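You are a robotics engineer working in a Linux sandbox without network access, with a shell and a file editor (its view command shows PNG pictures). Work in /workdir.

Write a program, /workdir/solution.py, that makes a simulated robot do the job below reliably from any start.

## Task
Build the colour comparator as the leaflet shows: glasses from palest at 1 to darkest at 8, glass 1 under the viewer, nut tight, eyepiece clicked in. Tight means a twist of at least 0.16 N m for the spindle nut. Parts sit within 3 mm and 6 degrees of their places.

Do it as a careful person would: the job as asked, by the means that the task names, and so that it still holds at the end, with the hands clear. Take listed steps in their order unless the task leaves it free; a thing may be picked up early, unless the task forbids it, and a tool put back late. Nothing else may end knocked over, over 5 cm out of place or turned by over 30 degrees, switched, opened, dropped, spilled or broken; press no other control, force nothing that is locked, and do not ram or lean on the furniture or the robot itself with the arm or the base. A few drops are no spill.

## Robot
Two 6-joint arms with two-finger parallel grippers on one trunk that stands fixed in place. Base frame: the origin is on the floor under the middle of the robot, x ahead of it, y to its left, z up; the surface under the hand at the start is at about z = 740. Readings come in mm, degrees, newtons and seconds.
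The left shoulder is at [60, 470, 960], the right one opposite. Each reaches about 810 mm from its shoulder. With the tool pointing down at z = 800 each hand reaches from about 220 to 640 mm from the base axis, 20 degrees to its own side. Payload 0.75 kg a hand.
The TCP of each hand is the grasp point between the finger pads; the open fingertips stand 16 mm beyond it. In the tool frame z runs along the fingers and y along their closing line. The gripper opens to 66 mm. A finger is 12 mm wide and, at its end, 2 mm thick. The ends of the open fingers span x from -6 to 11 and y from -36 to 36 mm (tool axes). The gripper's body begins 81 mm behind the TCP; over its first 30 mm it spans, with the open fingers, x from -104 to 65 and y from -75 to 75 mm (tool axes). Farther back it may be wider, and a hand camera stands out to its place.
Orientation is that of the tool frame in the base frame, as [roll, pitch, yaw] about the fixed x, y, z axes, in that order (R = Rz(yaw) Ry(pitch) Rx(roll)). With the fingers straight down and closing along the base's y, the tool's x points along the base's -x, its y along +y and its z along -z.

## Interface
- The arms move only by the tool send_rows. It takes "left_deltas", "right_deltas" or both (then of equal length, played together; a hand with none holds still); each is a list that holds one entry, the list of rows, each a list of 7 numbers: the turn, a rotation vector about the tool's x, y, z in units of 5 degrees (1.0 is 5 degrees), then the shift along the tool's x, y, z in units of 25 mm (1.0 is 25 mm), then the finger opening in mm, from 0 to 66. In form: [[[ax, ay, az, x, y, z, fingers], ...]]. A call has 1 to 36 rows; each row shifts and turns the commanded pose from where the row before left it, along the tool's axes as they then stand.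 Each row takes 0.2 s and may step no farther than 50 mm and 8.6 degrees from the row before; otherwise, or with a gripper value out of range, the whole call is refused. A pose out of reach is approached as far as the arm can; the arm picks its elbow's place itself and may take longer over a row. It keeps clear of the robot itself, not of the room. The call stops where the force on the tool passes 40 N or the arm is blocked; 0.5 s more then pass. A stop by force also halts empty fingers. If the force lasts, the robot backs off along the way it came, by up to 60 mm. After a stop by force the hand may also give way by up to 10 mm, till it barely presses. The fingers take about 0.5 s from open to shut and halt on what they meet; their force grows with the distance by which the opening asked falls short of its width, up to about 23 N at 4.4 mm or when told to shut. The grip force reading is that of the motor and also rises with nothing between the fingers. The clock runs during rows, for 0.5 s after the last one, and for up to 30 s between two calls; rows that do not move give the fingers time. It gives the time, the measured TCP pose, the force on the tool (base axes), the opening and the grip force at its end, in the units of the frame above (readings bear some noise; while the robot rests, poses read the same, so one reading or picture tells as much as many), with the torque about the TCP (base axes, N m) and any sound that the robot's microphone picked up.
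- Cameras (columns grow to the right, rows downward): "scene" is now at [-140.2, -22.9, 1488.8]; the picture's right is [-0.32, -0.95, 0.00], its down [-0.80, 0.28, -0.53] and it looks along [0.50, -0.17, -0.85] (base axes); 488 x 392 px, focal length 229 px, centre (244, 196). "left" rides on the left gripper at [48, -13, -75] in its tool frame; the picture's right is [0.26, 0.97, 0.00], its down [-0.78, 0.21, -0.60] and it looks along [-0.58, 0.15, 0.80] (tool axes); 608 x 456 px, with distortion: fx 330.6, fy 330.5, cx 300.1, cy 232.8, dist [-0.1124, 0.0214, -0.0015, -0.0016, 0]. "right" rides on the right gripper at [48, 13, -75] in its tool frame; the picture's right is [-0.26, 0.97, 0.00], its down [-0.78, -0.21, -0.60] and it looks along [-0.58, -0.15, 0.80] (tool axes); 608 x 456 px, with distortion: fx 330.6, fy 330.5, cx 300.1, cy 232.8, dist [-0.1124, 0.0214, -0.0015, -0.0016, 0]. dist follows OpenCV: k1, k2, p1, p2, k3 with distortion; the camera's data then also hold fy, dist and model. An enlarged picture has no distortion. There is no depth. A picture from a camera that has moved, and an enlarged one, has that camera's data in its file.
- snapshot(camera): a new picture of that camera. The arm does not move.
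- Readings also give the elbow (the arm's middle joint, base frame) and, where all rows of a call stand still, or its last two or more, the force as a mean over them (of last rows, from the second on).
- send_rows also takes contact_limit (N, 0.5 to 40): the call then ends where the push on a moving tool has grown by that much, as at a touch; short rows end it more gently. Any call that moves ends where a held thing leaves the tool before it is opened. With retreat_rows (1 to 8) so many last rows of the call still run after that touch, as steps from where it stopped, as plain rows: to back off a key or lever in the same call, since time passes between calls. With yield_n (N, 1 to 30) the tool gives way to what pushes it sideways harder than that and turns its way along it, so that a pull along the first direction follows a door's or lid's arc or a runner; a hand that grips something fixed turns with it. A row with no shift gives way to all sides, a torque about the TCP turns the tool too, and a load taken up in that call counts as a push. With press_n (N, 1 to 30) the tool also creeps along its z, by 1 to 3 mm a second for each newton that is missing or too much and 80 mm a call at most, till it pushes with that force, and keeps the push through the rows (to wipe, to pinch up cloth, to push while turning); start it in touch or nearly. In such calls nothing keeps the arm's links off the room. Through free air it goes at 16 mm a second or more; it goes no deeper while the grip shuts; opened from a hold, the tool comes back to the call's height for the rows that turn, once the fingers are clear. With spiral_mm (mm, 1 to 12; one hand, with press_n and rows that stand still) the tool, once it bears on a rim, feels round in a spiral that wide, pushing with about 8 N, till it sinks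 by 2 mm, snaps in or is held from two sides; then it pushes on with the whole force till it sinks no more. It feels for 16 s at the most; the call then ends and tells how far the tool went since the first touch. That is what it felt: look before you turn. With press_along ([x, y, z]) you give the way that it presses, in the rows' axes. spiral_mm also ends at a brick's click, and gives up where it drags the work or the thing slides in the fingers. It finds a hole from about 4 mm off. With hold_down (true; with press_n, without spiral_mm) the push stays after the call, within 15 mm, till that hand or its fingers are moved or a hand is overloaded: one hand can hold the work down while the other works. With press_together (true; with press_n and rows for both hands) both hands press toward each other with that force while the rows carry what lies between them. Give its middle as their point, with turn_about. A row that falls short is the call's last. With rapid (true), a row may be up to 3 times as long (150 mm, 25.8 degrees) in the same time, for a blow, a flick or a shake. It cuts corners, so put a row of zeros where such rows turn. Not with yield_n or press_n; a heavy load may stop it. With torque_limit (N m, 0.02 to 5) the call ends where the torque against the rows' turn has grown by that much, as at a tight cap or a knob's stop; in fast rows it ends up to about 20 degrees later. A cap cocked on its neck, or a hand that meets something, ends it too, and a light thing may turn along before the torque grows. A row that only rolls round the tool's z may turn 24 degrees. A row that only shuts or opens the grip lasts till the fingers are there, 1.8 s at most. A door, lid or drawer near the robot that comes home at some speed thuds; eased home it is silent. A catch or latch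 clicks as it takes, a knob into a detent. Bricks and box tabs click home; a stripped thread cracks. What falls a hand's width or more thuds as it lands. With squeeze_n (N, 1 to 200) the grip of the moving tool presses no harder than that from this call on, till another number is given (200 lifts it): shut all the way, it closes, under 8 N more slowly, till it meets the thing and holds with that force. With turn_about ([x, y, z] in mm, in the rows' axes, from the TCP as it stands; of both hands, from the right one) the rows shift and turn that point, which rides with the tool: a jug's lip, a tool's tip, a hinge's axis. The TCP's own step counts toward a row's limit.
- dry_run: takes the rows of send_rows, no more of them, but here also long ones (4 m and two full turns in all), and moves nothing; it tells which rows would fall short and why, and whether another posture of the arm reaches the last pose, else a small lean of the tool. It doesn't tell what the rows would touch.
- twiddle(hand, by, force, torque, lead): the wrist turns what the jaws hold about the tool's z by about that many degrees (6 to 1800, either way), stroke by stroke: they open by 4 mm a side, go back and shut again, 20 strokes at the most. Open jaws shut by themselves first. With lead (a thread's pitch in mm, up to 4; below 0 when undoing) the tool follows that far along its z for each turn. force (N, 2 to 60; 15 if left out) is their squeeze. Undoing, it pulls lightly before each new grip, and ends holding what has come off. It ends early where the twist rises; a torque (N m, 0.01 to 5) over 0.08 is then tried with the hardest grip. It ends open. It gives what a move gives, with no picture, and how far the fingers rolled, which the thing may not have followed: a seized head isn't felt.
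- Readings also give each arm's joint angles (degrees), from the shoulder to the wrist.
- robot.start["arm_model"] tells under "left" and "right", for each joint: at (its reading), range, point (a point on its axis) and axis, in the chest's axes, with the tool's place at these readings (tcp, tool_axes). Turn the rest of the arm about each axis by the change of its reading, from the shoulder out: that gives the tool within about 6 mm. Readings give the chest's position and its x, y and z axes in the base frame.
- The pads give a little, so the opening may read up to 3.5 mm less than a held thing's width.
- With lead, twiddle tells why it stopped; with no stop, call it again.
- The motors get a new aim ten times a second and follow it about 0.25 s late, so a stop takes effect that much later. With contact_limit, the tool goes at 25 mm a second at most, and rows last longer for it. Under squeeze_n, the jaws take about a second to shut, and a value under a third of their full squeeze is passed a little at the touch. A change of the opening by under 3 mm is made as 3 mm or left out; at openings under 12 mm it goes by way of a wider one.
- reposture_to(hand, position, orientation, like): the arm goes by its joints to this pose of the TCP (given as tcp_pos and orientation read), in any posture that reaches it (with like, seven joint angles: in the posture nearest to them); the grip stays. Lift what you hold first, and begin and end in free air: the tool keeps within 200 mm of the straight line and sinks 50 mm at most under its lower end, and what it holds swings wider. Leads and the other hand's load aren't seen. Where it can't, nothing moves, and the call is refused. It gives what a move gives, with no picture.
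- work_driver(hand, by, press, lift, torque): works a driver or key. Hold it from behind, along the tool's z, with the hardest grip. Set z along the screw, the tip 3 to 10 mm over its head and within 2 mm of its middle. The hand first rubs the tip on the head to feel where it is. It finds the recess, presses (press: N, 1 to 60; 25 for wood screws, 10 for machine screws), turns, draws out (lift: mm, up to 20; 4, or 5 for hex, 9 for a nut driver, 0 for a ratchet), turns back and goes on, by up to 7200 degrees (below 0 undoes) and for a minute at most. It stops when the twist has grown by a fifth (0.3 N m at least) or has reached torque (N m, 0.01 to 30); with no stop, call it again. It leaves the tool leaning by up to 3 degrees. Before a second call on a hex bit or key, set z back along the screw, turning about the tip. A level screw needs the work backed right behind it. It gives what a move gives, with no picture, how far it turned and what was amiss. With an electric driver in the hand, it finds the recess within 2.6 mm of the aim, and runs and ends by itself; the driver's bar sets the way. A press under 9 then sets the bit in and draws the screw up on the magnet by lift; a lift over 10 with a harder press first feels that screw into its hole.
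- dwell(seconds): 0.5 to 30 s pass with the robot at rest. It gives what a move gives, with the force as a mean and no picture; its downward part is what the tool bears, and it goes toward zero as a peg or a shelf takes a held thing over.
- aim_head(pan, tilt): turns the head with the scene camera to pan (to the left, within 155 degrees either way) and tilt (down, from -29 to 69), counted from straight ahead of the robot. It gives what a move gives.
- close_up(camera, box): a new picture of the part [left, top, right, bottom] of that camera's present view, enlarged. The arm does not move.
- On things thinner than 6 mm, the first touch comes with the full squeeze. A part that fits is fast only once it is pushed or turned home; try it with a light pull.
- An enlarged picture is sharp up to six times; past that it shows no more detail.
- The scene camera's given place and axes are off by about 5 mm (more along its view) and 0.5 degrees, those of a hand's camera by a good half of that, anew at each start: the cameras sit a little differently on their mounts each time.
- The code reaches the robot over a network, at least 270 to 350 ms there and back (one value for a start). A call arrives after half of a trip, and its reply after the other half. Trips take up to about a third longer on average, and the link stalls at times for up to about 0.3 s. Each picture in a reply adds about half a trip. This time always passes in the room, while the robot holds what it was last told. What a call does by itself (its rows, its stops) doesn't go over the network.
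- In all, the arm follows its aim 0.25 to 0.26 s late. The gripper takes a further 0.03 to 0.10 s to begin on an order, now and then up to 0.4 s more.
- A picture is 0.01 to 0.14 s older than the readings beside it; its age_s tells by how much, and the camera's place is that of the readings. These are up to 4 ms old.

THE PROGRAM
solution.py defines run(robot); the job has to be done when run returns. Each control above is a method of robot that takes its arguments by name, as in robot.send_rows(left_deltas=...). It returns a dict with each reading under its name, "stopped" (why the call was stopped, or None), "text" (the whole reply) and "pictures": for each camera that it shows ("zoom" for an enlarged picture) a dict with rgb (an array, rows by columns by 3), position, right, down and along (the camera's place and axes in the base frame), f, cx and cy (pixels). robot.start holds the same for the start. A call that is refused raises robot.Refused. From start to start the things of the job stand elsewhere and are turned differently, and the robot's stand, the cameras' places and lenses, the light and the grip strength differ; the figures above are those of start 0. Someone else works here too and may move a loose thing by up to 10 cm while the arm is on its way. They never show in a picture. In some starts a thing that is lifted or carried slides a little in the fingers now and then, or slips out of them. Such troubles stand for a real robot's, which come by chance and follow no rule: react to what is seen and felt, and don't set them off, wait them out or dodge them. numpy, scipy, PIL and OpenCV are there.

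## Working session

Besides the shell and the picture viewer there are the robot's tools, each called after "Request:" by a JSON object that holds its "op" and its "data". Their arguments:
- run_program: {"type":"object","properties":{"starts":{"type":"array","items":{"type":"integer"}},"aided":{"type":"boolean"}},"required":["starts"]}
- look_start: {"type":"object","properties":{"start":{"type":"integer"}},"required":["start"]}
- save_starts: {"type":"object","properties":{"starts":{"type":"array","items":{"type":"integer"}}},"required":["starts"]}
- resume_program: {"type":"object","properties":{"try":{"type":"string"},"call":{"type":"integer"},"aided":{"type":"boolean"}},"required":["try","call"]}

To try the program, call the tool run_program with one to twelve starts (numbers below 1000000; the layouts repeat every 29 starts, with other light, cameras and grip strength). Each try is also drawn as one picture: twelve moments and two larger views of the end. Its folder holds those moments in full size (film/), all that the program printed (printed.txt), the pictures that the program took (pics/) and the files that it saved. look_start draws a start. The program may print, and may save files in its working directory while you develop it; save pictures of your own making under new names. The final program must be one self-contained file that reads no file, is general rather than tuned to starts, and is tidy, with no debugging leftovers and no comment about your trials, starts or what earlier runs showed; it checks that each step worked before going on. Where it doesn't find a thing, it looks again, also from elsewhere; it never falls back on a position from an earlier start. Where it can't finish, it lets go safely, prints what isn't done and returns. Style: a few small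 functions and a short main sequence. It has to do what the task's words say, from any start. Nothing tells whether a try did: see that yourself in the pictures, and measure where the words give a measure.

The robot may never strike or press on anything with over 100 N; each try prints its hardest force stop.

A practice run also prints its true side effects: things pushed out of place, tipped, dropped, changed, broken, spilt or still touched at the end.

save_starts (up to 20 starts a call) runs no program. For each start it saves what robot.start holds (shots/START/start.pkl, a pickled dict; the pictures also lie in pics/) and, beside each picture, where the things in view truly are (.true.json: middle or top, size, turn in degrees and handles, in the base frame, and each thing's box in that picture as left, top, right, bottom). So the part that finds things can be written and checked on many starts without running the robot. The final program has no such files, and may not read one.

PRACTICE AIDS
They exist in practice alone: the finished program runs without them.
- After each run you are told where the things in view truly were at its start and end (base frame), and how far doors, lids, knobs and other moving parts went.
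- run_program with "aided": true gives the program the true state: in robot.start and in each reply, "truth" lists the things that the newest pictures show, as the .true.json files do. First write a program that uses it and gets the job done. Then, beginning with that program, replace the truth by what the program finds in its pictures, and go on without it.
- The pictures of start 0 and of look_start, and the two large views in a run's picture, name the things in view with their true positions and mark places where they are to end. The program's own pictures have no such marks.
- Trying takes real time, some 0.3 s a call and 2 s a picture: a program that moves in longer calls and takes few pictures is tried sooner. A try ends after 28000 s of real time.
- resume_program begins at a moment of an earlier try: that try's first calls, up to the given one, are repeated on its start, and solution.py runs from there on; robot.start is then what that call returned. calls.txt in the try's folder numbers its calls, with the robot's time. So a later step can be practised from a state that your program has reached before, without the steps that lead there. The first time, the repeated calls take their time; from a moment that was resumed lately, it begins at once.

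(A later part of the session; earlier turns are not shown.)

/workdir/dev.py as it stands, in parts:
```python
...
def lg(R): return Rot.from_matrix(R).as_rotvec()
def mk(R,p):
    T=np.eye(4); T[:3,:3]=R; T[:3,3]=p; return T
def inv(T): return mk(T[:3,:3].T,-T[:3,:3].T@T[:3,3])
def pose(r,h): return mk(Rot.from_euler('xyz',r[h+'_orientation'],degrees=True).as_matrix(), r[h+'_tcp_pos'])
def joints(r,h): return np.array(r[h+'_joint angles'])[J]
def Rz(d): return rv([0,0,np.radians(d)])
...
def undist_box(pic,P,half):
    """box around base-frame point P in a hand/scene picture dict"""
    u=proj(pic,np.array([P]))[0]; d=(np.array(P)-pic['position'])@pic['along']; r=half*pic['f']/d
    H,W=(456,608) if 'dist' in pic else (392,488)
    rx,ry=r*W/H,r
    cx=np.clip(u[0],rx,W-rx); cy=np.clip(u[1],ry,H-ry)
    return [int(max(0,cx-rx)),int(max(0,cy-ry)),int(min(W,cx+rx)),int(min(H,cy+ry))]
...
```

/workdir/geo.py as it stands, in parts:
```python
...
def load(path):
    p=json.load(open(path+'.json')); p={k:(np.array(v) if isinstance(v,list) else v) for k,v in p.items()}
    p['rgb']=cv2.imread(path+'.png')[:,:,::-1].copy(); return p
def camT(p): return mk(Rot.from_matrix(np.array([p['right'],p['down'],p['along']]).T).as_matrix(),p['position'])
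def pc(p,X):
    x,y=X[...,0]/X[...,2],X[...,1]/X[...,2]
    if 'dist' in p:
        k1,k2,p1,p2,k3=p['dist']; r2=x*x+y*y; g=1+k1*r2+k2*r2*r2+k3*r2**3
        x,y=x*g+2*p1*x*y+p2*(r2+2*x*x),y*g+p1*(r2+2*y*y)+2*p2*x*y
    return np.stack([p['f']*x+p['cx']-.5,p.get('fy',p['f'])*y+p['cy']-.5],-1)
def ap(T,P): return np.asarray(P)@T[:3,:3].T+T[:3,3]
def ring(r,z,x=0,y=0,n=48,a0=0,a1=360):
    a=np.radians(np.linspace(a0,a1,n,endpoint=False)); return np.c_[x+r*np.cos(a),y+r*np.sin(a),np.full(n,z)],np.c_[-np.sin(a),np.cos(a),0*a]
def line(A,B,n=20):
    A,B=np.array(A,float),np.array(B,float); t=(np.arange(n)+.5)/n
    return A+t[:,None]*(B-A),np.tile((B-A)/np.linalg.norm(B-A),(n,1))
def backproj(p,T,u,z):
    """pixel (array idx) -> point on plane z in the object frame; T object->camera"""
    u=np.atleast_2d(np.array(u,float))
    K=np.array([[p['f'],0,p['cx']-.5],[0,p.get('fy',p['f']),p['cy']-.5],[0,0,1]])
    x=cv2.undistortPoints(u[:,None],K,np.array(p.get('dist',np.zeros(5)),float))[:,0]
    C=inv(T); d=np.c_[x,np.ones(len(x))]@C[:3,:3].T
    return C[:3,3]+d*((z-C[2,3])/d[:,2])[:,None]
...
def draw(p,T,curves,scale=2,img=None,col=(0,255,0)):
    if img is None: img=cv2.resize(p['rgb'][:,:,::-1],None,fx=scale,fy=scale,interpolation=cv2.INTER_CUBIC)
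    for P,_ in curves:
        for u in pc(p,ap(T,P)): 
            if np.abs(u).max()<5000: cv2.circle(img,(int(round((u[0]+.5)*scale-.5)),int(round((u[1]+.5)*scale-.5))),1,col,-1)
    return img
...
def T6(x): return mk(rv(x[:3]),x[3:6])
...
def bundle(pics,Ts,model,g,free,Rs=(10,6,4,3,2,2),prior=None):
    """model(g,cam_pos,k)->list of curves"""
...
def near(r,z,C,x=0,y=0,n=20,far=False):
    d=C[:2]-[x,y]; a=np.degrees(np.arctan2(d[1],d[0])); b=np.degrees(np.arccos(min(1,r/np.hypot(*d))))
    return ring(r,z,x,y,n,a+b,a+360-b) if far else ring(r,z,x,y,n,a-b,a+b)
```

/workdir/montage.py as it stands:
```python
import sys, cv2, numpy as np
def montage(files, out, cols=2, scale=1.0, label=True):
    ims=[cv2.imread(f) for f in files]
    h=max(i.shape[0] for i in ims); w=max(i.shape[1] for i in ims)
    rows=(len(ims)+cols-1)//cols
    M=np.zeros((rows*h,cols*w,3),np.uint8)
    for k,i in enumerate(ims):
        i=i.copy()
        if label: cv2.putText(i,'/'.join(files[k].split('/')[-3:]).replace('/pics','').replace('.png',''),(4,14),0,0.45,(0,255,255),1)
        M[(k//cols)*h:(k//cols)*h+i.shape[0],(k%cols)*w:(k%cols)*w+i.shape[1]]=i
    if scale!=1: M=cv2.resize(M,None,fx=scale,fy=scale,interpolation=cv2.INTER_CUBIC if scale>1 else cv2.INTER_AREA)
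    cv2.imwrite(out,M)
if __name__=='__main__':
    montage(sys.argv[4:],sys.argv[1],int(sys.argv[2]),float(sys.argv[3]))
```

View /workdir/tmp/m.png

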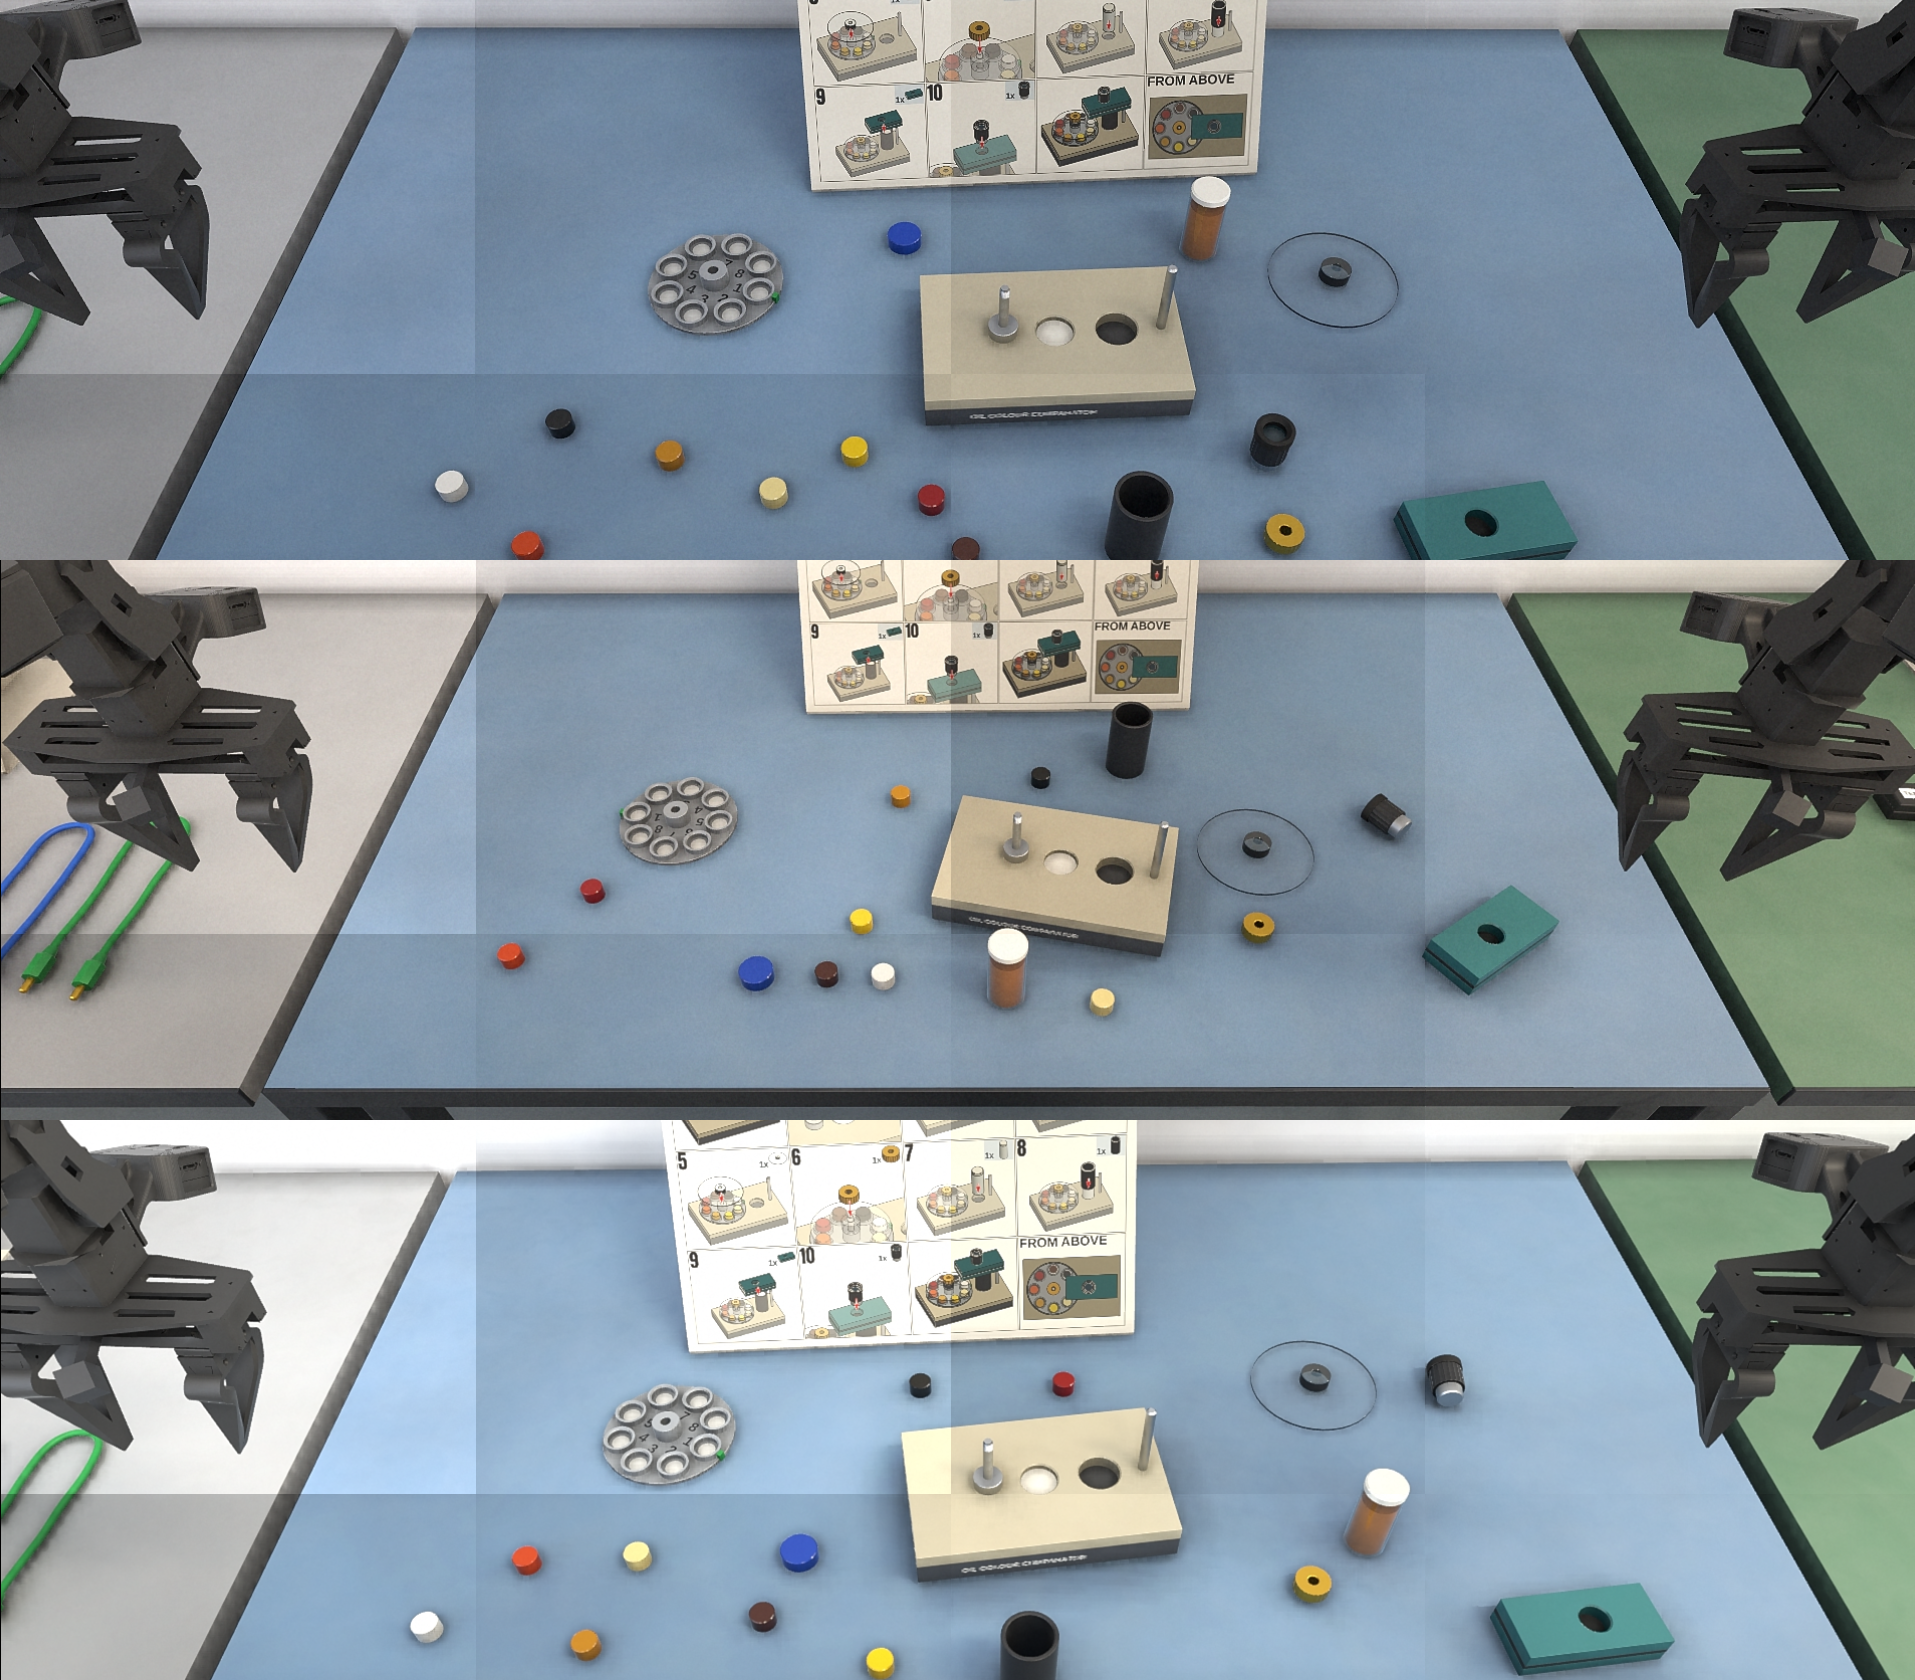

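```bash
cd /workdir; cat > g_parts.py <<'EOF'
from geo import *
P=lambda i:load('runs/004_start0/pics/%03d_zoom'%i)
def pnp(p,T0,pts,px,w=(3,3,3,.01,.01,.01)):
    o=least_squares(lambda x:np.r_[(pc(p,ap(T0@T6(x),pts))-np.array(px)).ravel(),x*w],np.zeros(6)); return T0@T6(o.x)
ims=[]
# wheel
pics=[P(4),P(8),P(11)]
obs=[{0:(290,236),3:(105,145),2:(125,291),1:(222,375),8:(345,374),7:(445,291),6:(469,148)},{0:(309,228),2:(138,90),1:(124,237),8:(208,343),7:(330,370),6:(443,315),5:(498,186),4:(441,50)},{0:(290,251),3:(72,297),2:(190,405),1:(342,416),8:(472,332),7:(523,160),4:(65,112)}]
cup=lambda k,R:[R*np.cos(-np.pi/4*(k-1)),R*np.sin(-np.pi/4*(k-1))]
Ts=[pnp(p,inv(camT(p))@mk(Rz(-11),[576,189,740]),[[0,0,19] if k==0 else cup(k,42.6)+[10] for k in o],list(o.values())) for p,o in zip(pics,obs)]
g=dict(R=58,t=3,Rc=42.6,ro=14,ri=11.7,zc=10,rh=12,zh=19,rb=4.4,rw=8,zw=2.5,rl=10.6,zl=9)
def model(g,C,k):
    c=[ring(g['rh'],g['zh']),ring(g['rb'],g['zh'],n=24),ring(g['R'],g['t'],n=120)]
    for i in range(1,9): c+=[ring(g['ro'],g['zc'],*cup(i,g['Rc']),n=24),ring(g['ri'],g['zc'],*cup(i,g['Rc']),n=24),near(g['rw'],g['zw'],C,*cup(i,g['Rc']),n=12,far=True),near(g['rl'],g['zl'],C,*cup(i,g['Rc']),n=12,far=True)]
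    return c
g,Ts=bundle(pics,Ts,model,g,[k for k in g if k not in('zh','Rc')],Rs=(4,3,3,2,2))
ims+=[draw(p,T,model(g,inv(T)[:3,3],k),1.5) for k,(p,T) in enumerate(zip(pics,Ts))][1:]
for p,T in zip(pics,Ts):
    Ct=mk(Rz(-11),[576,189,740])@inv(T); Cr=camT(p); print(Ct[:3,3]-Cr[:3,3],np.degrees(lg(Ct[:3,:3]@Cr[:3,:3].T)))
print('tab',[backproj(pics[0],Ts[0],[(191,422),(211,428),(214,419),(192,414)],z)[:,:2] for z in (3,6)])
# viewer
p=P(37); T0=inv(camT(p))@mk(Rz(-89),[358,-400,740])
T=pnp(p,T0,[[55.5,-26,26],[-55.5,-26,26],[55.5,26,26]],[(39,171),(578,93),(120,383)])
g=dict(L=55.5,W=26,h=26,xh=3,r=10.7,z0=0,rf=10,zf=14)
print('viewer hole',backproj(p,T,[(286,260)],26))
g['xh']=backproj(p,T,[(286,260)],26)[0,0]
def model(g,C,k):
    L,W,h=g['L'],g['W'],g['h']
    return [line([-L,-W,h],[L,-W,h],40),line([-L,W,h],[L,W,h],40),line([L,-W,h],[L,W,h],30),line([-L,-W,h],[-L,W,h],30),line([-L,-W,g['z0']],[L,-W,g['z0']],40),line([L,-W,0],[L,-W,h],10),line([-L,-W,0],[-L,-W,h],10),ring(g['r'],h,g['xh']),near(g['rf'],g['zf'],C,g['xh'],far=True)]
g['r']=12
g,(T,)=bundle([p],[T],model,g,['W','xh','r','z0','rf','zf'],Rs=(6,4,3,2,2)); ims.append(draw(p,T,model(g,inv(T)[:3,3],0),1.5))
Ct=mk(Rz(-89),[358,-400,740])@inv(T); Cr=camT(p); print(Ct[:3,3]-Cr[:3,3],np.degrees(lg(Ct[:3,:3]@Cr[:3,:3].T)))
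E=Ct[:3,:3]@Cr[:3,:3].T
# cover
p=P(44); C0=camT(p); C0[:3,:3]=E@C0[:3,:3]
T=pnp(p,inv(C0)@mk(np.eye(3),[515,-495,740]),[[0,0,16],[0,56,2],[0,-56,2]],[(317,248),(528,180),(113,180)],(300,300,300,.01,.01,.01))
g=dict(R=55.7,z=2,r=12,h=16,z0=2)
def model(g,C,k): return [ring(g['R'],g['z'],n=120),near(g['r'],g['h'],C,far=True),near(g['r'],g['z0'],C)]
g,(T,)=bundle([p],[T],model,g,['r','z','z0'],Rs=(25,15,8,6,4,3,2,2)); ims.append(draw(p,T,model(g,inv(T)[:3,3],0),1.5))
for k,i in enumerate(ims): cv2.imwrite(f'tmp/a{k}.png',i)
EOF
python3 g_parts.py; python3 montage.py tmp/m.png 2 1 tmp/a{0,1,2,3}.png
```

```text
median res 0.08421638305798254 {'R': 59.92, 't': -1.47, 'ro': 13.73, 'ri': 11.71, 'zc': 10.48, 'rh': 12.16, 'rb': 4.47, 'rw': 7.62, 'zw': 4.65, 'rl': 10.45, 'zl': 9.26}
[ 2.14 -1.55 -1.94] [ 2.81 -0.04 -2.47]
[ 0.18 -1.12 -3.98] [ 2.81  0.08 -2.56]
[ 2.99 -2.6  -0.9 ] [ 2.73 -0.06 -2.66]
tab [array([[64.54, -1.84],
       [64.36,  4.27],
       [61.07,  4.01],
       [61.8 , -2.47]]), array([[62.57, -2.3 ],
       [62.4 ,  3.69],
       [59.16,  3.43],
       [59.89, -2.92]])]
viewer hole [[ 6.88 -0.62 26.  ]]
median res 0.12122506646703834 {'W': 25.97, 'xh': 6.58, 'r': 11.22, 'z0': -0.37, 'rf': 12.03, 'zf': 10.17}
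[-8.44 -4.39  1.64] [-1.83 -2.08  8.23]
median res 0.11744318792512376 {'r': 13.09, 'z': 13.69, 'z0': -28.0}
```

View /workdir/tmp/m.png

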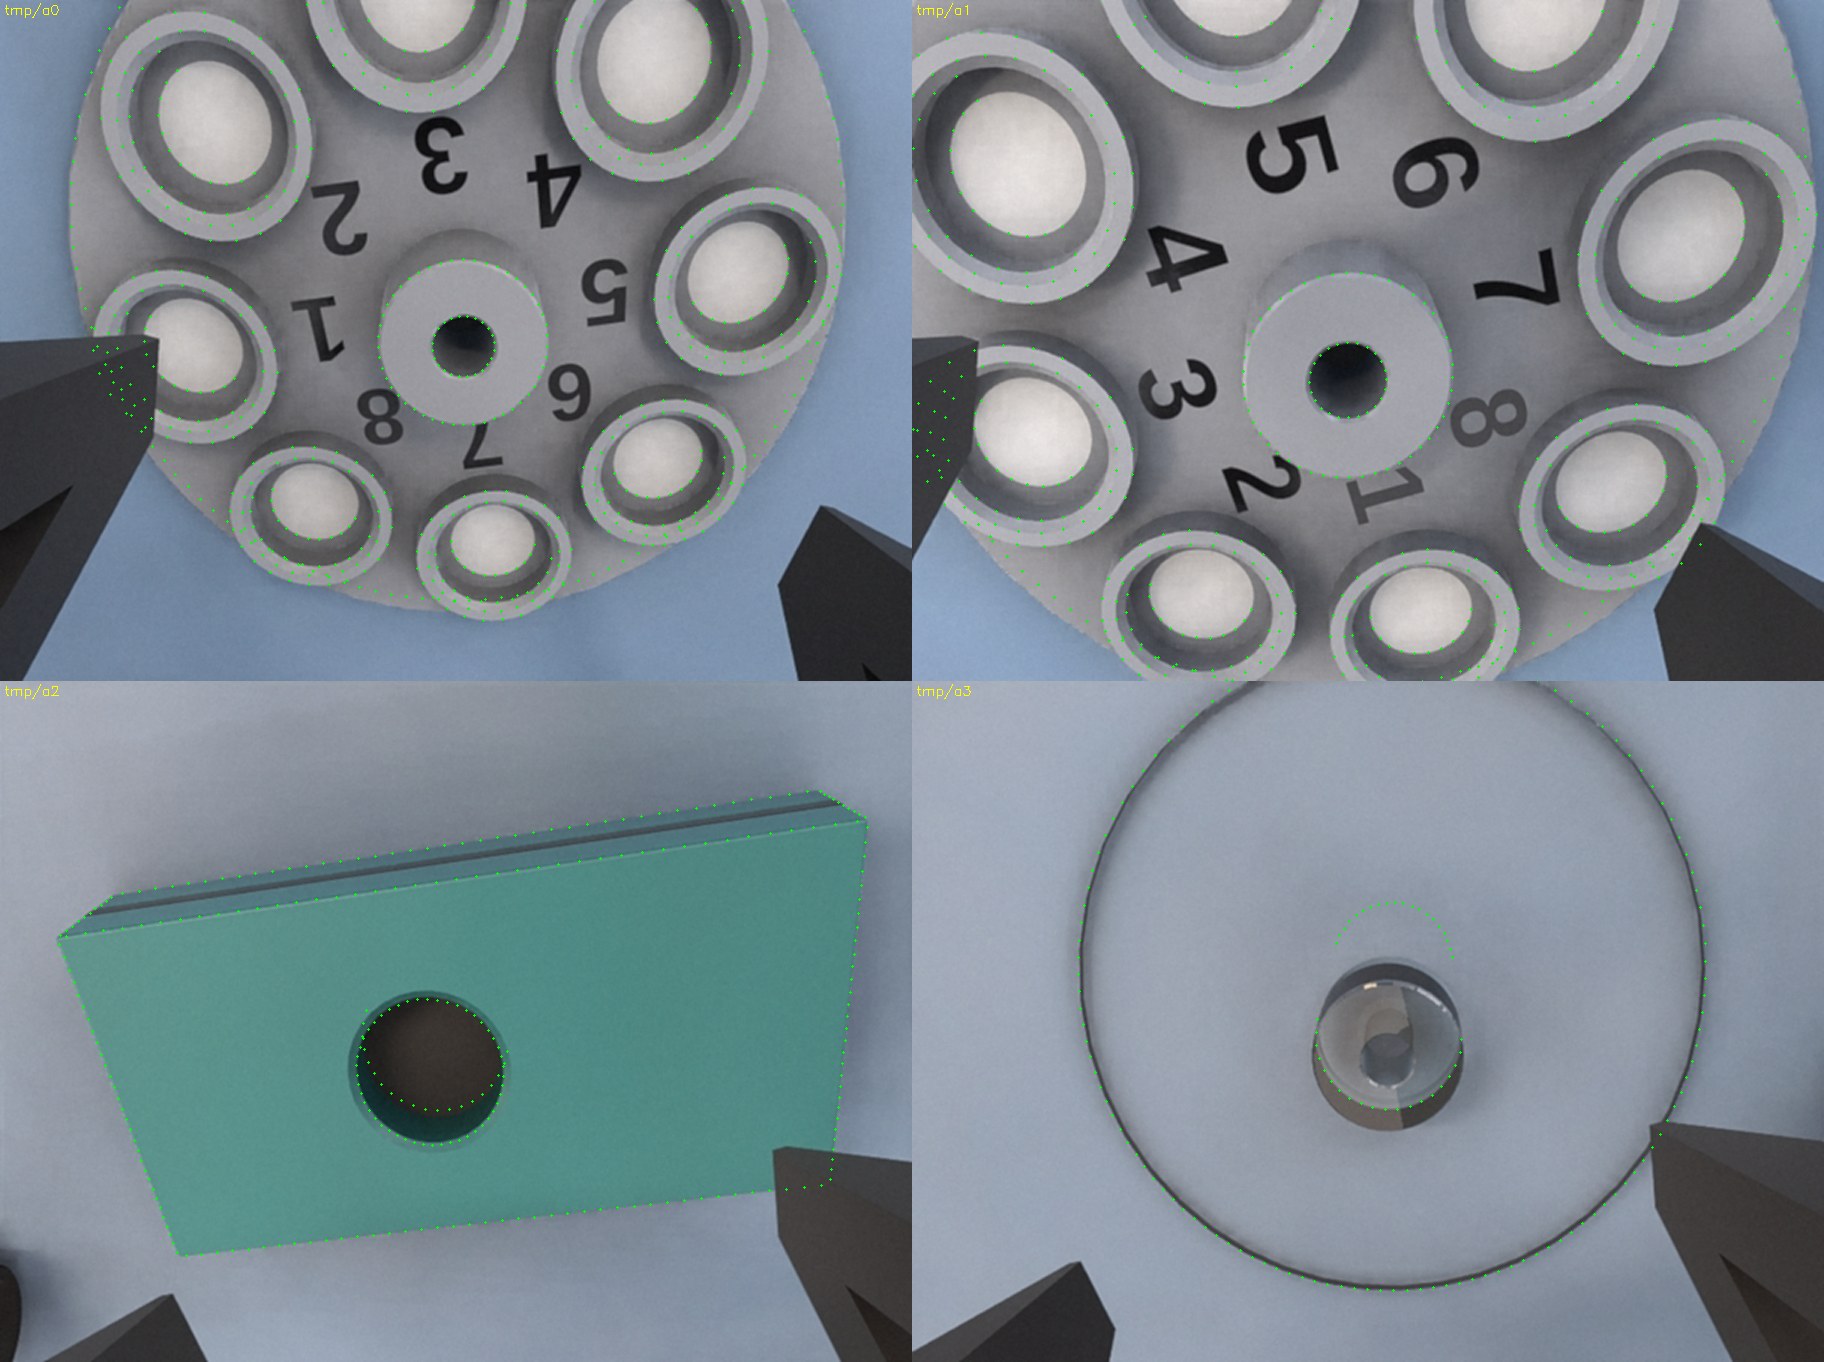

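```bash
cd /workdir
mkdir -p src; cat > src/10_geometry.py <<'EOF'

# ---------------------------------------------------------------- poses and shapes

def pose(turn=np.eye(3), shift=(0, 0, 0)):
    matrix = np.eye(4)
    matrix[:3, :3], matrix[:3, 3] = turn, shift
    return matrix


def at(x=0, y=0, z=0, yaw=0):
    return pose(turn_by([0, 0, yaw]), [x, y, z])


def inverse(T):
    return pose(T[:3, :3].T, -T[:3, :3].T @ T[:3, 3])


def apply(T, points):
    return np.asarray(points, float) @ T[:3, :3].T + T[:3, 3]


def turn_by(degrees):
    return cv2.Rodrigues(np.radians(np.asarray(degrees, float)))[0]


def turn_of(R):
    return Rotation.from_matrix(R[:3, :3]).as_rotvec(degrees=True)


def nudged(T, step):
    """T shifted by step[:3] and turned about its own origin by step[3:], both in outer axes."""
    return pose(turn_by(step[3:]) @ T[:3, :3], T[:3, 3] + step[:3])


def gap(goal, T):
    """The step with which nudged() takes T to goal."""
    return np.r_[goal[:3, 3] - T[:3, 3], turn_of(goal[:3, :3] @ T[:3, :3].T)]


def yaw_of(T):
    return np.degrees(np.arctan2(T[1, 0], T[0, 0]))


def tilt_of(T):
    return np.degrees(np.arccos(np.clip(T[2, 2], -1, 1)))


def wrap(degrees):
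    return (degrees + 180) % 360 - 180


def unit(vectors):
    return vectors / (norm(vectors, axis=-1, keepdims=True) + 1e-12)


class Solid:
    """A convex body, given by its corners."""

    def __init__(self, corners):
        self.corners = np.array(corners, float)
        self.faces = np.unique(ConvexHull(self.corners).equations.round(4), axis=0)
        self.middle = self.corners.mean(0)
        self.radius = norm(self.corners - self.middle, axis=1).max()

    def clearance(self, points):
        return (points @ self.faces[:, :3].T + self.faces[:, 3]).max(1)

    def hides(self, points, eye, margin):
        """Which of the points the body, grown by the margin, hides from the eye."""
        start = points @ self.faces[:, :3].T + self.faces[:, 3] - margin
        slope = (eye - points) @ self.faces[:, :3].T
        cut = -start / np.where(np.abs(slope) < 1e-9, 1e-9, slope)
        enter = np.where(slope < 0, cut, 0).max(1)
        leave = np.where(slope < 0, 1, cut).min(1)
        return np.maximum(enter, 0) < np.minimum(leave, 1)


class Shape:
    """The edges by which a part is seen and the solids which it fills; z is its axis."""

    def __init__(self):
        self.points, self.ways, self.inward = np.zeros((3, 0, 3))
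        self.rounds, self.solids = [], []

    def add(self, points, ways, inward=None):
        self.points = np.vstack([self.points, points])
        self.ways = np.vstack([self.ways, ways])
        self.inward = np.vstack([self.inward, 0 * points if inward is None else inward])
        return self

    def ring(self, r, z, x=0, y=0, sunk=False):
        """A circular edge; of one sunk in a hole only the half far from the eye is used."""
        a = np.linspace(0, 2 * np.pi, int(16 + 1.6 * r), endpoint=False)
        out = np.c_[np.cos(a), np.sin(a), 0 * a]
        return self.add(out * r + [x, y, z], np.cross([0, 0, 1], out), -out if sunk else None)

    def line(self, a, b):
        return self.add(*line_samples(np.array(a, float), np.array(b, float)))

    def drum(self, r, z0, z1, x=0, y=0, rims=(0, 1), sides=True):
        """An upright cylinder."""
        a = np.linspace(0, 2 * np.pi, 24, endpoint=False)
        self.solids.append(Solid([[x + r * np.cos(t), y + r * np.sin(t), z] for t in a for z in (z0, z1)]))
        for rim in rims:
            self.ring(r, (z0, z1)[rim], x, y)
        if sides:
            self.rounds.append((r, z0, z1, x, y))
        return self

    def block(self, x, y, z, edges=True):
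        corners = np.array(list(itertools.product(x, y, z)), float)
        self.solids.append(Solid(corners))
        for a, b in itertools.combinations(corners, 2):
            if edges and np.count_nonzero(a - b) == 1:
                self.line(a, b)
        return self

    def outline(self, eye):
        """Points and directions of the edges that show to an eye, all in the part's frame."""
        points, ways = [self.points], [self.ways]
        for r, z0, z1, x, y in self.rounds:
            bearing = np.arctan2(eye[1] - y, eye[0] - x)
            spread = np.arccos(min(1, r / np.hypot(eye[0] - x, eye[1] - y)))
            for a in (bearing - spread, bearing + spread) if spread > 0.3 else ():
                foot = np.array([x + r * np.cos(a), y + r * np.sin(a), z0])
                more = line_samples(foot, foot + [0, 0, z1 - z0])
                points.append(more[0]), ways.append(more[1])
        points, ways = np.vstack(points), np.vstack(ways)
        hidden = np.any([solid.hides(points, eye, -0.3) for solid in self.solids], axis=0)
        sunk = np.flatnonzero(self.inward.any(1))
        hidden[sunk] = np.sum(self.inward[sunk] * (eye - points[sunk]), axis=1) < 0
        return points[~hidden], ways[~hidden]


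def line_samples(a, b):
    count = int(3 + norm(b - a) / 4)
    share = (np.arange(count)[:, None] + 0.5) / count
    return a + share * (b - a), np.tile(unit(b - a), (count, 1))

EOF
cat > src/00_head.py <<'EOF'
"""Builds the colour comparator with two soft arms, guided by model fits in the cameras' pictures."""
import itertools

import cv2
import numpy as np
from numpy.linalg import norm
from scipy.optimize import linear_sum_assignment
from scipy.spatial import ConvexHull
from scipy.spatial.transform import Rotation

EOF
cat > src/30_view.py <<'EOF'

# ---------------------------------------------------------------- fitting shapes to pictures

def camera_pose(picture):
    axes = np.array([picture["right"], picture["down"], picture["along"]]).T
    return pose(Rotation.from_matrix(axes).as_matrix(), picture["position"])


class View:
    """An undistorted picture, the pose of its camera and the bodies that may hide things in it."""

    def __init__(self, picture, camera, screens=()):
        self.rgb, self.f = picture["rgb"], picture["f"]
        self.centre = np.array([picture["cx"], picture["cy"]]) - 0.5
        self.size = np.array(self.rgb.shape[1::-1])
        self.camera, self.screens = camera, list(screens)
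        self.tone = cv2.GaussianBlur(np.sqrt(self.rgb.astype(np.float32) + 4), (0, 0), 0.8)
        self.fields = {}

    def pixels(self, points):
        local = apply(inverse(self.camera), points)
        return self.f * local[..., :2] / np.maximum(local[..., 2:], 1) + self.centre

    def on_plane(self, pixels, z):
        rays = np.c_[(np.atleast_2d(pixels) - self.centre) / self.f, np.ones(len(np.atleast_2d(pixels)))]
        rays, eye = rays @ self.camera[:3, :3].T, self.camera[:3, 3]
        return eye + rays * (z - eye[2]) / rays[:, 2:]

    def scale(self, T):
        """Pixels to the millimetre at that place."""
        return self.f / max(20, apply(inverse(self.camera), T[:3, 3])[2])

    def shows(self, points):
        pixels = self.pixels(points)
        seen = np.all((pixels > 3) & (pixels < self.size - 4), axis=1)
        for solid, T in self.screens:
            back = inverse(T)
            if seen.any():
                seen[seen] = ~solid.hides(apply(back, points[seen]), apply(back, self.camera[:3, 3]), 0.7)
        return seen

    def outline(self, shape, T):
        """The part's edge points that should show: their places, pixels and normals in the picture."""
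        points, ways = shape.outline(apply(inverse(T), self.camera[:3, 3]))
        points, ways = apply(T, points), ways @ T[:3, :3].T
        seen = self.shows(points)
        points, ways = points[seen], ways[seen]
        pixels = self.pixels(points)
        along = unit(self.pixels(points + 0.01 * ways) - pixels)
        return points, pixels, along[:, ::-1] * [1, -1]

    def field(self, shrink):
        """Each pixel's edge direction as a doubled angle, of length 1 at any clear edge."""
        if shrink not in self.fields:
            small = cv2.resize(self.tone, None, fx=1 / shrink, fy=1 / shrink, interpolation=cv2.INTER_AREA)
            dx, dy = (cv2.Sobel(small, -1, i, 1 - i) / 8 for i in (1, 0))
            xx, yy, xy = (cv2.GaussianBlur((a * b).sum(2), (0, 0), 0.8) for a, b in ((dx, dx), (dy, dy), (dx, dy)))
            self.fields[shrink] = np.dstack([xx - yy, 2 * xy]) / (xx + yy + 0.06)[..., None]
        return self.fields[shrink]

    def search(self, shape, starts, reach, step, keep=3):
        """The poses, shifted level by up to reach from one of the starts, whose outlines match best."""
        line = np.arange(-(reach // step), reach // step + 1) * step
        shifts = np.array([(x, y, 0) for x in line for y in line if np.hypot(x, y) <= reach + 1e-6])
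        shrink = max(1, round(step * self.scale(starts[0]) / 1.5))
        field, found = self.field(shrink), []
        for T in starts:
            points, _, normals = self.outline(shape, T)
            if len(points) < 12:
                continue
            some = np.linspace(0, len(points) - 1, min(len(points), 130)).astype(int)
            doubled = np.c_[normals[some, 0] ** 2 - normals[some, 1] ** 2, 2 * normals[some].prod(1)]
            spots = ((self.pixels(points[some] + shifts[:, None]) + 0.5) / shrink - 0.5).astype(np.float32)
            scores = np.einsum("knc,nc->k", cv2.remap(field, spots, None, cv2.INTER_LINEAR), doubled) / len(some)
            for _ in range(keep):
                best = scores.argmax()
                found.append((scores[best], at(*shifts[best]) @ T))
                scores[norm(shifts - shifts[best], axis=1) < 2.1 * step] = -1
        return [T for _, T in sorted(found, key=lambda item: -item[0])[:keep]]

    def edges(self, pixels, normals, reach):
        """How far along each normal the likeliest edge lies, and whether there is one."""
        steps = np.arange(-reach - 2, reach + 2.01, 0.5)
        spots = pixels[:, None] + steps[:, None] * normals[:, None]
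        aside = normals[:, None, ::-1] * [1, -1]
        profile = sum(cv2.remap(self.tone, (spots + k * aside).astype(np.float32), None, cv2.INTER_CUBIC,
                                borderMode=cv2.BORDER_REPLICATE) for k in (-1.5, 0, 1.5)) / 3
        slope = norm(profile[:, 2:] - profile[:, :-2], axis=2)
        before, here, after = slope[:, :-2], slope[:, 1:-1], slope[:, 2:]
        steps = steps[2:-2]
        peaks = (here >= before) & (here > after) & (here > 0.09) & (here > 0.12 * here.max(1, keepdims=True))
        worth = peaks * np.sqrt(here) * np.exp(-0.5 * (steps / (0.6 * reach)) ** 2)
        best = np.arange(len(pixels)), worth.argmax(1)
        bend = np.minimum(before[best] - 2 * here[best] + after[best], -1e-6)
        return steps[best[1]] + 0.25 * (before[best] - after[best]) / bend, worth.max(1) > 0

    def refine(self, shape, T, expected, spread, reach):
        """Pulls the outline onto the picture's edges; spread is the covariance about the expected pose.

        Gives the pose, the share of the outline that lies on edges, and the picture's information matrix."""
        stiffness, scale = np.linalg.inv(spread), self.scale(T)
        finest = max(1.5, 0.3 * scale)
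        share, information = 0, np.zeros((6, 6))
        for span in np.geomspace(max(reach * scale, finest), finest, 5).tolist() + [finest]:
            points, pixels, normals = self.outline(shape, T)
            if len(points) < 12:
                return T, 0, np.zeros((6, 6))
            offsets, found = self.edges(pixels, normals, span)
            pull = np.stack([np.sum((self.pixels(points + 0.01 * axis) - pixels) * normals, 1) * 100
                             for axis in np.eye(3)], 1)
            J = np.c_[pull, np.radians(np.cross(points - T[:3, 3], pull))]
            step, drift = np.zeros(6), gap(expected, T)
            for _ in range(5):
                weights = found / (1 + ((offsets - J @ step) / (0.3 * span)) ** 2) / (0.5 * span + 0.5) ** 2
                information = (J.T * weights) @ J
                step = np.linalg.solve(information + stiffness, (J.T * weights) @ offsets + stiffness @ drift)
            T, share = nudged(T, step), np.mean(found & (np.abs(offsets - J @ step) < 0.55 * finest))
        return T, share, information

    def fit(self, shape, expected, spread, reach, step, starts=None):
        """Searches round the expected pose and refines; gives what refine() gives for the best match."""
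        tries = [self.refine(shape, T, expected, spread, 1.5 * step)
                 for T in self.search(shape, starts or [expected], reach, step)]
        return max(tries, key=lambda found: found[1], default=(expected, 0, np.zeros((6, 6))))

    def colour(self, points):
        """The median colour at those of the points that show, or None."""
        pixels = self.pixels(points[self.shows(points)]).round().astype(int)
        return np.median(self.rgb[pixels[:, 1], pixels[:, 0]], axis=0) if len(pixels) > 3 else None

EOF
cat > vis.py <<'EOF'
"""dev: load the src parts into one namespace + drawing helpers"""
import glob,pickle,sys,os
_ns=globals()
for _f in sorted(glob.glob('/workdir/src/*.py')): exec(compile(open(_f).read(),_f,'exec'),_ns)
np.set_printoptions(precision=2,suppress=True,linewidth=170)
def undist(p):
    if 'dist' not in p: return p
    K=np.array([[p['f'],0,p['cx']-.5],[0,p['fy'],p['cy']-.5],[0,0,1]]); K2=K.copy(); K2[1,1]=p['f']
    q=dict(p,rgb=cv2.undistort(p['rgb'],K,np.array(p['dist'],float),None,K2)); del q['dist']; return q
def overlay(view,items,img=None,scale=1,text=''):
    if img is None: img=cv2.resize(view.rgb[:,:,::-1],None,fx=scale,fy=scale,interpolation=cv2.INTER_CUBIC)
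    for k,(shape,T) in enumerate(items):
        _,px,_=view.outline(shape,T)
        for u in px: cv2.circle(img,tuple(int(round(v)) for v in (u+.5)*scale-.5),1,[(0,255,0),(255,0,255),(0,255,255)][k%3],-1)
    if text: cv2.putText(img,text,(3,30),0,.5,(0,0,255),1)
    return img
def grid(ims,cols,fn='/workdir/tmp/m.png',scale=1):
    h=max(i.shape[0] for i in ims); w=max(i.shape[1] for i in ims); rows=(len(ims)+cols-1)//cols
    M=np.zeros((rows*h,cols*w,3),np.uint8)
    for k,i in enumerate(ims): M[(k//cols)*h:(k//cols)*h+i.shape[0],(k%cols)*w:(k%cols)*w+i.shape[1]]=i
    if scale!=1: M=cv2.resize(M,None,fx=scale,fy=scale,interpolation=cv2.INTER_AREA)
    cv2.imwrite(fn,M)
def readpose(r,h): return pose(Rotation.from_euler('xyz',r[h+'_orientation'],degrees=True).as_matrix(), r[h+'_tcp_pos'])
EOF
cat > an_c.py <<'EOF'
from vis import *
import time
base=Shape().block((-105,105),(-66,66),(0,34)).drum(12,34,44,-40,rims=(1,)).drum(4,44,87,-40,rims=()).ring(3,88,-40).drum(4,34,102.5,88,rims=()).ring(2.5,104,88).ring(15.6,33.3,2).ring(16.6,33.3,52)
def finger(sg,w=66): return Solid([[x,sg*(w/2+y),z] for z,xs,ys in ((17,(-7,7),(-1,3)),(-60,(-28,28),(-1,35))) for x in xs for y in ys])
out=[];ims=[]
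for s in range(12):
    D=pickle.load(open(f'runs/008_start{s}/log.pkl','rb'))
    b=[t for t in D['start']['truth'] if t['name']=='comparator base'][0]; B=at(*b['centre'][:2],740,b['yaw'])
    last={}
    for c in D['calls']:
        if c['name']!='snapshot' or c['args']['camera']=='scene': continue
        h=c['args']['camera']; p=undist(c['reply']['pictures'][h]); Tr=readpose(c['state'],h); Cr=camera_pose(p); M=inverse(Tr)@Cr
        t0=time.time()
        def attempt(Tt,wide):
            v=View(p,Tt@M,[(finger(1),Tt),(finger(-1),Tt)])
            E=Tt@pose(np.eye(3),[0,0,0])
            starts=[nudged(Tt,np.r_[0,0,0,a,b_,y])@inverse(Tt)@B for y in ((-8,-4,0,4,8) if wide else (0,)) for a,b_ in (((0,0),(3,3),(3,-3),(-3,3),(-3,-3)) if wide else ((0,0),))]
            T,sh,I=v.fit(base,B,np.diag([20,20,10,5,5,5.])**2,21 if wide else 12,3,starts)
            return v,T,sh
        v,T,sh=attempt(Tr@last[h] if h in last else Tr,h not in last)
        if sh<.6:
            v2,T2,sh2=attempt(Tr,True)
            if sh2>sh: v,T,sh=v2,T2,sh2
        Tt=B@inverse(T)@v.camera@inverse(M)
        if sh>.6: last[h]=inverse(Tr)@Tt
        out.append(dict(s=s,h=h,note=c['note'],Tr=Tr,Tt=Tt,q=np.array(c['state'][h+'_joint angles'])[[0,1,3,4,5,6]],share=sh,B=B,M=M,model=D['start']['arm_model']))
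        if s<2 or sh<.6: print(s,h[0],c['note'],'%.2f'%sh,Tr[:3,3],'base',gap(Tt,Tr),'tool',gap(inverse(Tr)@Tt,np.eye(4)),'%.1fs'%(time.time()-t0))
        if sh<.6 or len(ims)<3: ims.append(overlay(v,[(base,T)],text=f'{s}{h} {sh:.2f}'))
pickle.dump(out,open('tmp/calib.pkl','wb')); grid(ims[:9],3)
EOF
python3 an_c.py
```

```text
0 l view 0.90 [448.7  38.5 925.7] base [ 0.96 -1.27 -5.3   2.74 -1.14 -3.4 ] tool [0.56 1.13 5.39 0.36 2.87 3.47] 0.1s
0 l view 0.83 [431.3  -4.  891.3] base [-0.01 -2.15 -5.93  2.59 -1.39 -3.84] tool [ 0.58 -0.01  6.28  0.41  2.59  4.06] 0.1s
0 l view 0.90 [471.5  26.8 921.7] base [ 0.92 -2.56 -5.55  2.92 -1.25 -3.51] tool [-0.16  0.69  6.14  0.05  2.8   3.81] 0.1s
0 l view 0.88 [375.5   0.8 927.7] base [ 1.93 -1.76 -5.62  2.67 -1.55 -3.65] tool [ 0.1   1.73  5.94 -0.51  2.46  4.06] 0.1s
0 l view 0.94 [451.6  32.  947.9] base [ 5.54 -1.86 -4.27  3.13 -0.8  -3.28] tool [-2.77  3.74  5.55 -1.06  2.25  3.88] 0.1s
0 l view 0.80 [429.9 -35.6 915.8] base [ 3.8  -1.85 -4.59  3.05 -1.4  -3.03] tool [-1.71  2.36  5.52 -1.52  1.94  3.79] 0.1s
0 l view 0.81 [345.   -4.5 908.8] base [ 5.36 -1.03 -0.49  3.02 -1.19 -3.16] tool [-4.14  2.8   2.25 -1.61  1.1   4.08] 0.1s
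0 l play 0.84 [342.3  -6.2 926.1] base [ 5.68 -1.57  0.97  3.18 -1.08 -3.03] tool [-5.23  2.59  1.24 -1.6   1.31  4.03] 0.1s
0 l play 0.82 [345.2  -3.8 914.9] base [ 5.56 -1.23  0.53  3.12 -1.12 -3.14] tool [-4.78  2.78  1.47 -1.61  1.21  4.1 ] 0.1s
0 r view 0.87 [ 466.8 -225.1  921.3] base [-0.62 -3.69 -0.49 -2.28 -3.36  6.18] tool [ 3.58  1.18 -0.11  1.91  2.73 -6.6 ] 0.1s
0 r view 0.83 [ 388.8 -241.9  953.2] base [-4.36 -1.96  0.09 -3.1  -4.03  6.14] tool [ 3.7   2.65 -1.47  2.55  0.56 -7.54] 0.1s
0 r view 0.67 [ 483.4 -248.9  960.9] base [ 6.89  4.47  1.95 -1.66  0.17  6.05] tool [-7.17 -3.35 -2.92  1.55  1.48 -5.89] 0.1s
0 r view 0.88 [ 340.3 -265.6  903.3] base [-4.86 -0.5   4.57 -2.7  -3.01  6.77] tool [ 2.24  3.53 -5.23  2.37  0.28 -7.52] 0.1s
0 r view 0.86 [ 394.9 -134.6  960.4] base [-1.18  2.17  0.92 -1.15 -2.83  5.85] tool [-0.07  2.46 -0.94  2.88 -1.83 -5.65] 0.1s
0 r view 0.96 [ 412.2 -100.1  897.1] base [-2.17  4.75  0.77 -1.25 -3.29  6.38] tool [ 3.13  4.18 -0.76  0.52 -3.47 -6.39] 0.1s
0 r view 0.90 [ 376.3 -107.6  941.1] base [-0.87  5.66  1.39 -1.06 -3.23  6.26] tool [ 3.52  4.48 -1.51 -0.64 -3.52 -6.16] 0.1s
0 r play 0.91 [ 372.8 -105.6  955.9] base [-0.51  5.44  1.46 -1.1  -3.3   6.15] tool [ 3.09  4.5  -1.48 -0.66 -3.44 -6.14] 0.1s
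0 r play 0.90 [ 376.9 -107.   945.9] base [-1.    5.74  1.51 -1.07 -3.25  6.24] tool [ 3.65  4.51 -1.61 -0.69 -3.46 -6.18] 0.1s
1 l view 0.91 [474.9 113.5 901.6] base [ 1.31  1.   -2.51  2.11 -1.26 -3.39] tool [ 1.38  1.27  2.34 -0.71  2.14  3.52] 0.1s
1 l view 0.86 [396.6 118.2 924.3] base [ 2.35  1.42 -2.26  1.89 -1.07 -3.4 ] tool [ 1.43  2.35  2.25 -1.08  1.97  3.35] 0.1s
1 l view 0.92 [378.5  33.  934. ] base [ 3.09  1.39 -3.12  1.72 -1.38 -3.22] tool [ 1.04  3.29  3.06 -1.4   1.41  3.36] 0.1s
1 l view 0.79 [410.1  94.2 927.9] base [ 2.7   0.62 -2.11  1.98 -0.92 -3.26] tool [-0.33  2.78  2.07 -1.58  1.62  3.21] 0.1s
1 l view 0.89 [332.7 140.8 895.4] base [ 0.56  0.98 -0.17  2.32 -1.05 -3.67] tool [ 0.42  1.05  0.08 -1.44  1.11  4.08] 0.1s
1 l view 0.96 [316.   69.4 929.6] base [ 2.88  0.55 -1.13  1.95 -1.1  -3.32] tool [-1.66  2.38  1.21 -2.04  0.54  3.4 ] 0.1s
1 l view 0.95 [362.1  19.  927.7] base [ 2.97  1.44 -1.78  1.69 -0.99 -3.11] tool [-1.96  2.62  1.83 -1.89 -0.13  3.15] 0.1s
1 l play 0.96 [362.6  20.9 927.6] base [ 2.82  1.24 -1.82  1.7  -0.95 -3.1 ] tool [-1.95  2.36  1.86 -1.9  -0.11  3.13] 0.1s
1 l play 0.96 [365.9  21.2 915.9] base [ 2.7   1.42 -1.85  1.69 -0.87 -3.15] tool [-1.76  2.45  1.91 -1.88 -0.07  3.16] 0.1s
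1 r view 0.82 [428.1 -56.4 916.4] base [-1.26 -1.25 -1.25  1.7   0.87 -2.05] tool [ 0.6   1.68  1.24 -0.05 -1.9   2.06] 0.1s
1 r view 0.91 [452.1 -51.  942.4] base [-1.93 -1.17 -0.49  1.71  0.86 -2.19] tool [ 0.99  2.08  0.27  0.04 -1.87  2.23] 0.1s
1 r view 0.89 [447.2 -70.7 909.2] base [-1.56 -1.28 -0.28  1.89  0.83 -2.5 ] tool [ 1.61  1.22 -0.29 -0.27 -1.69  2.75] 0.1s
1 r view 0.95 [345.   -3.9 934.2] base [-3.65 -0.43 -0.29  1.93  1.06 -2.17] tool [ 2.43  2.78  0.01 -1.7  -1.01  2.38] 0.1s
1 r view 0.71 [ 386.1 -121.1  947.8] base [-4.25  4.75 -6.84  1.39 -0.68 -2.57] tool [-0.16  6.36  6.85 -0.61 -1.44  2.56] 0.1s
1 r view 0.71 [397.4 -54.6 955.5] base [17.83 -5.   10.2   1.92  7.   -2.14] tool [-12.72 -13.43 -10.22  -5.25   4.99   2.19] 0.1s
1 r view 0.95 [390.2   3.7 923. ] base [-3.26  0.39 -1.8   2.29  0.92 -1.86] tool [ 3.28  1.7   0.62 -1.6  -0.07  2.64] 0.2s
1 r play 0.93 [387.3   3.  940.7] base [-3.36  0.39 -1.87  2.29  0.95 -1.82] tool [ 3.41  1.72  0.6  -1.58 -0.08  2.64] 0.0s
1 r play 0.95 [392.2   1.9 924.6] base [-3.31  0.34 -1.7   2.31  0.93 -1.81] tool [ 3.3   1.7   0.46 -1.61 -0.07  2.62] 0.0s
```

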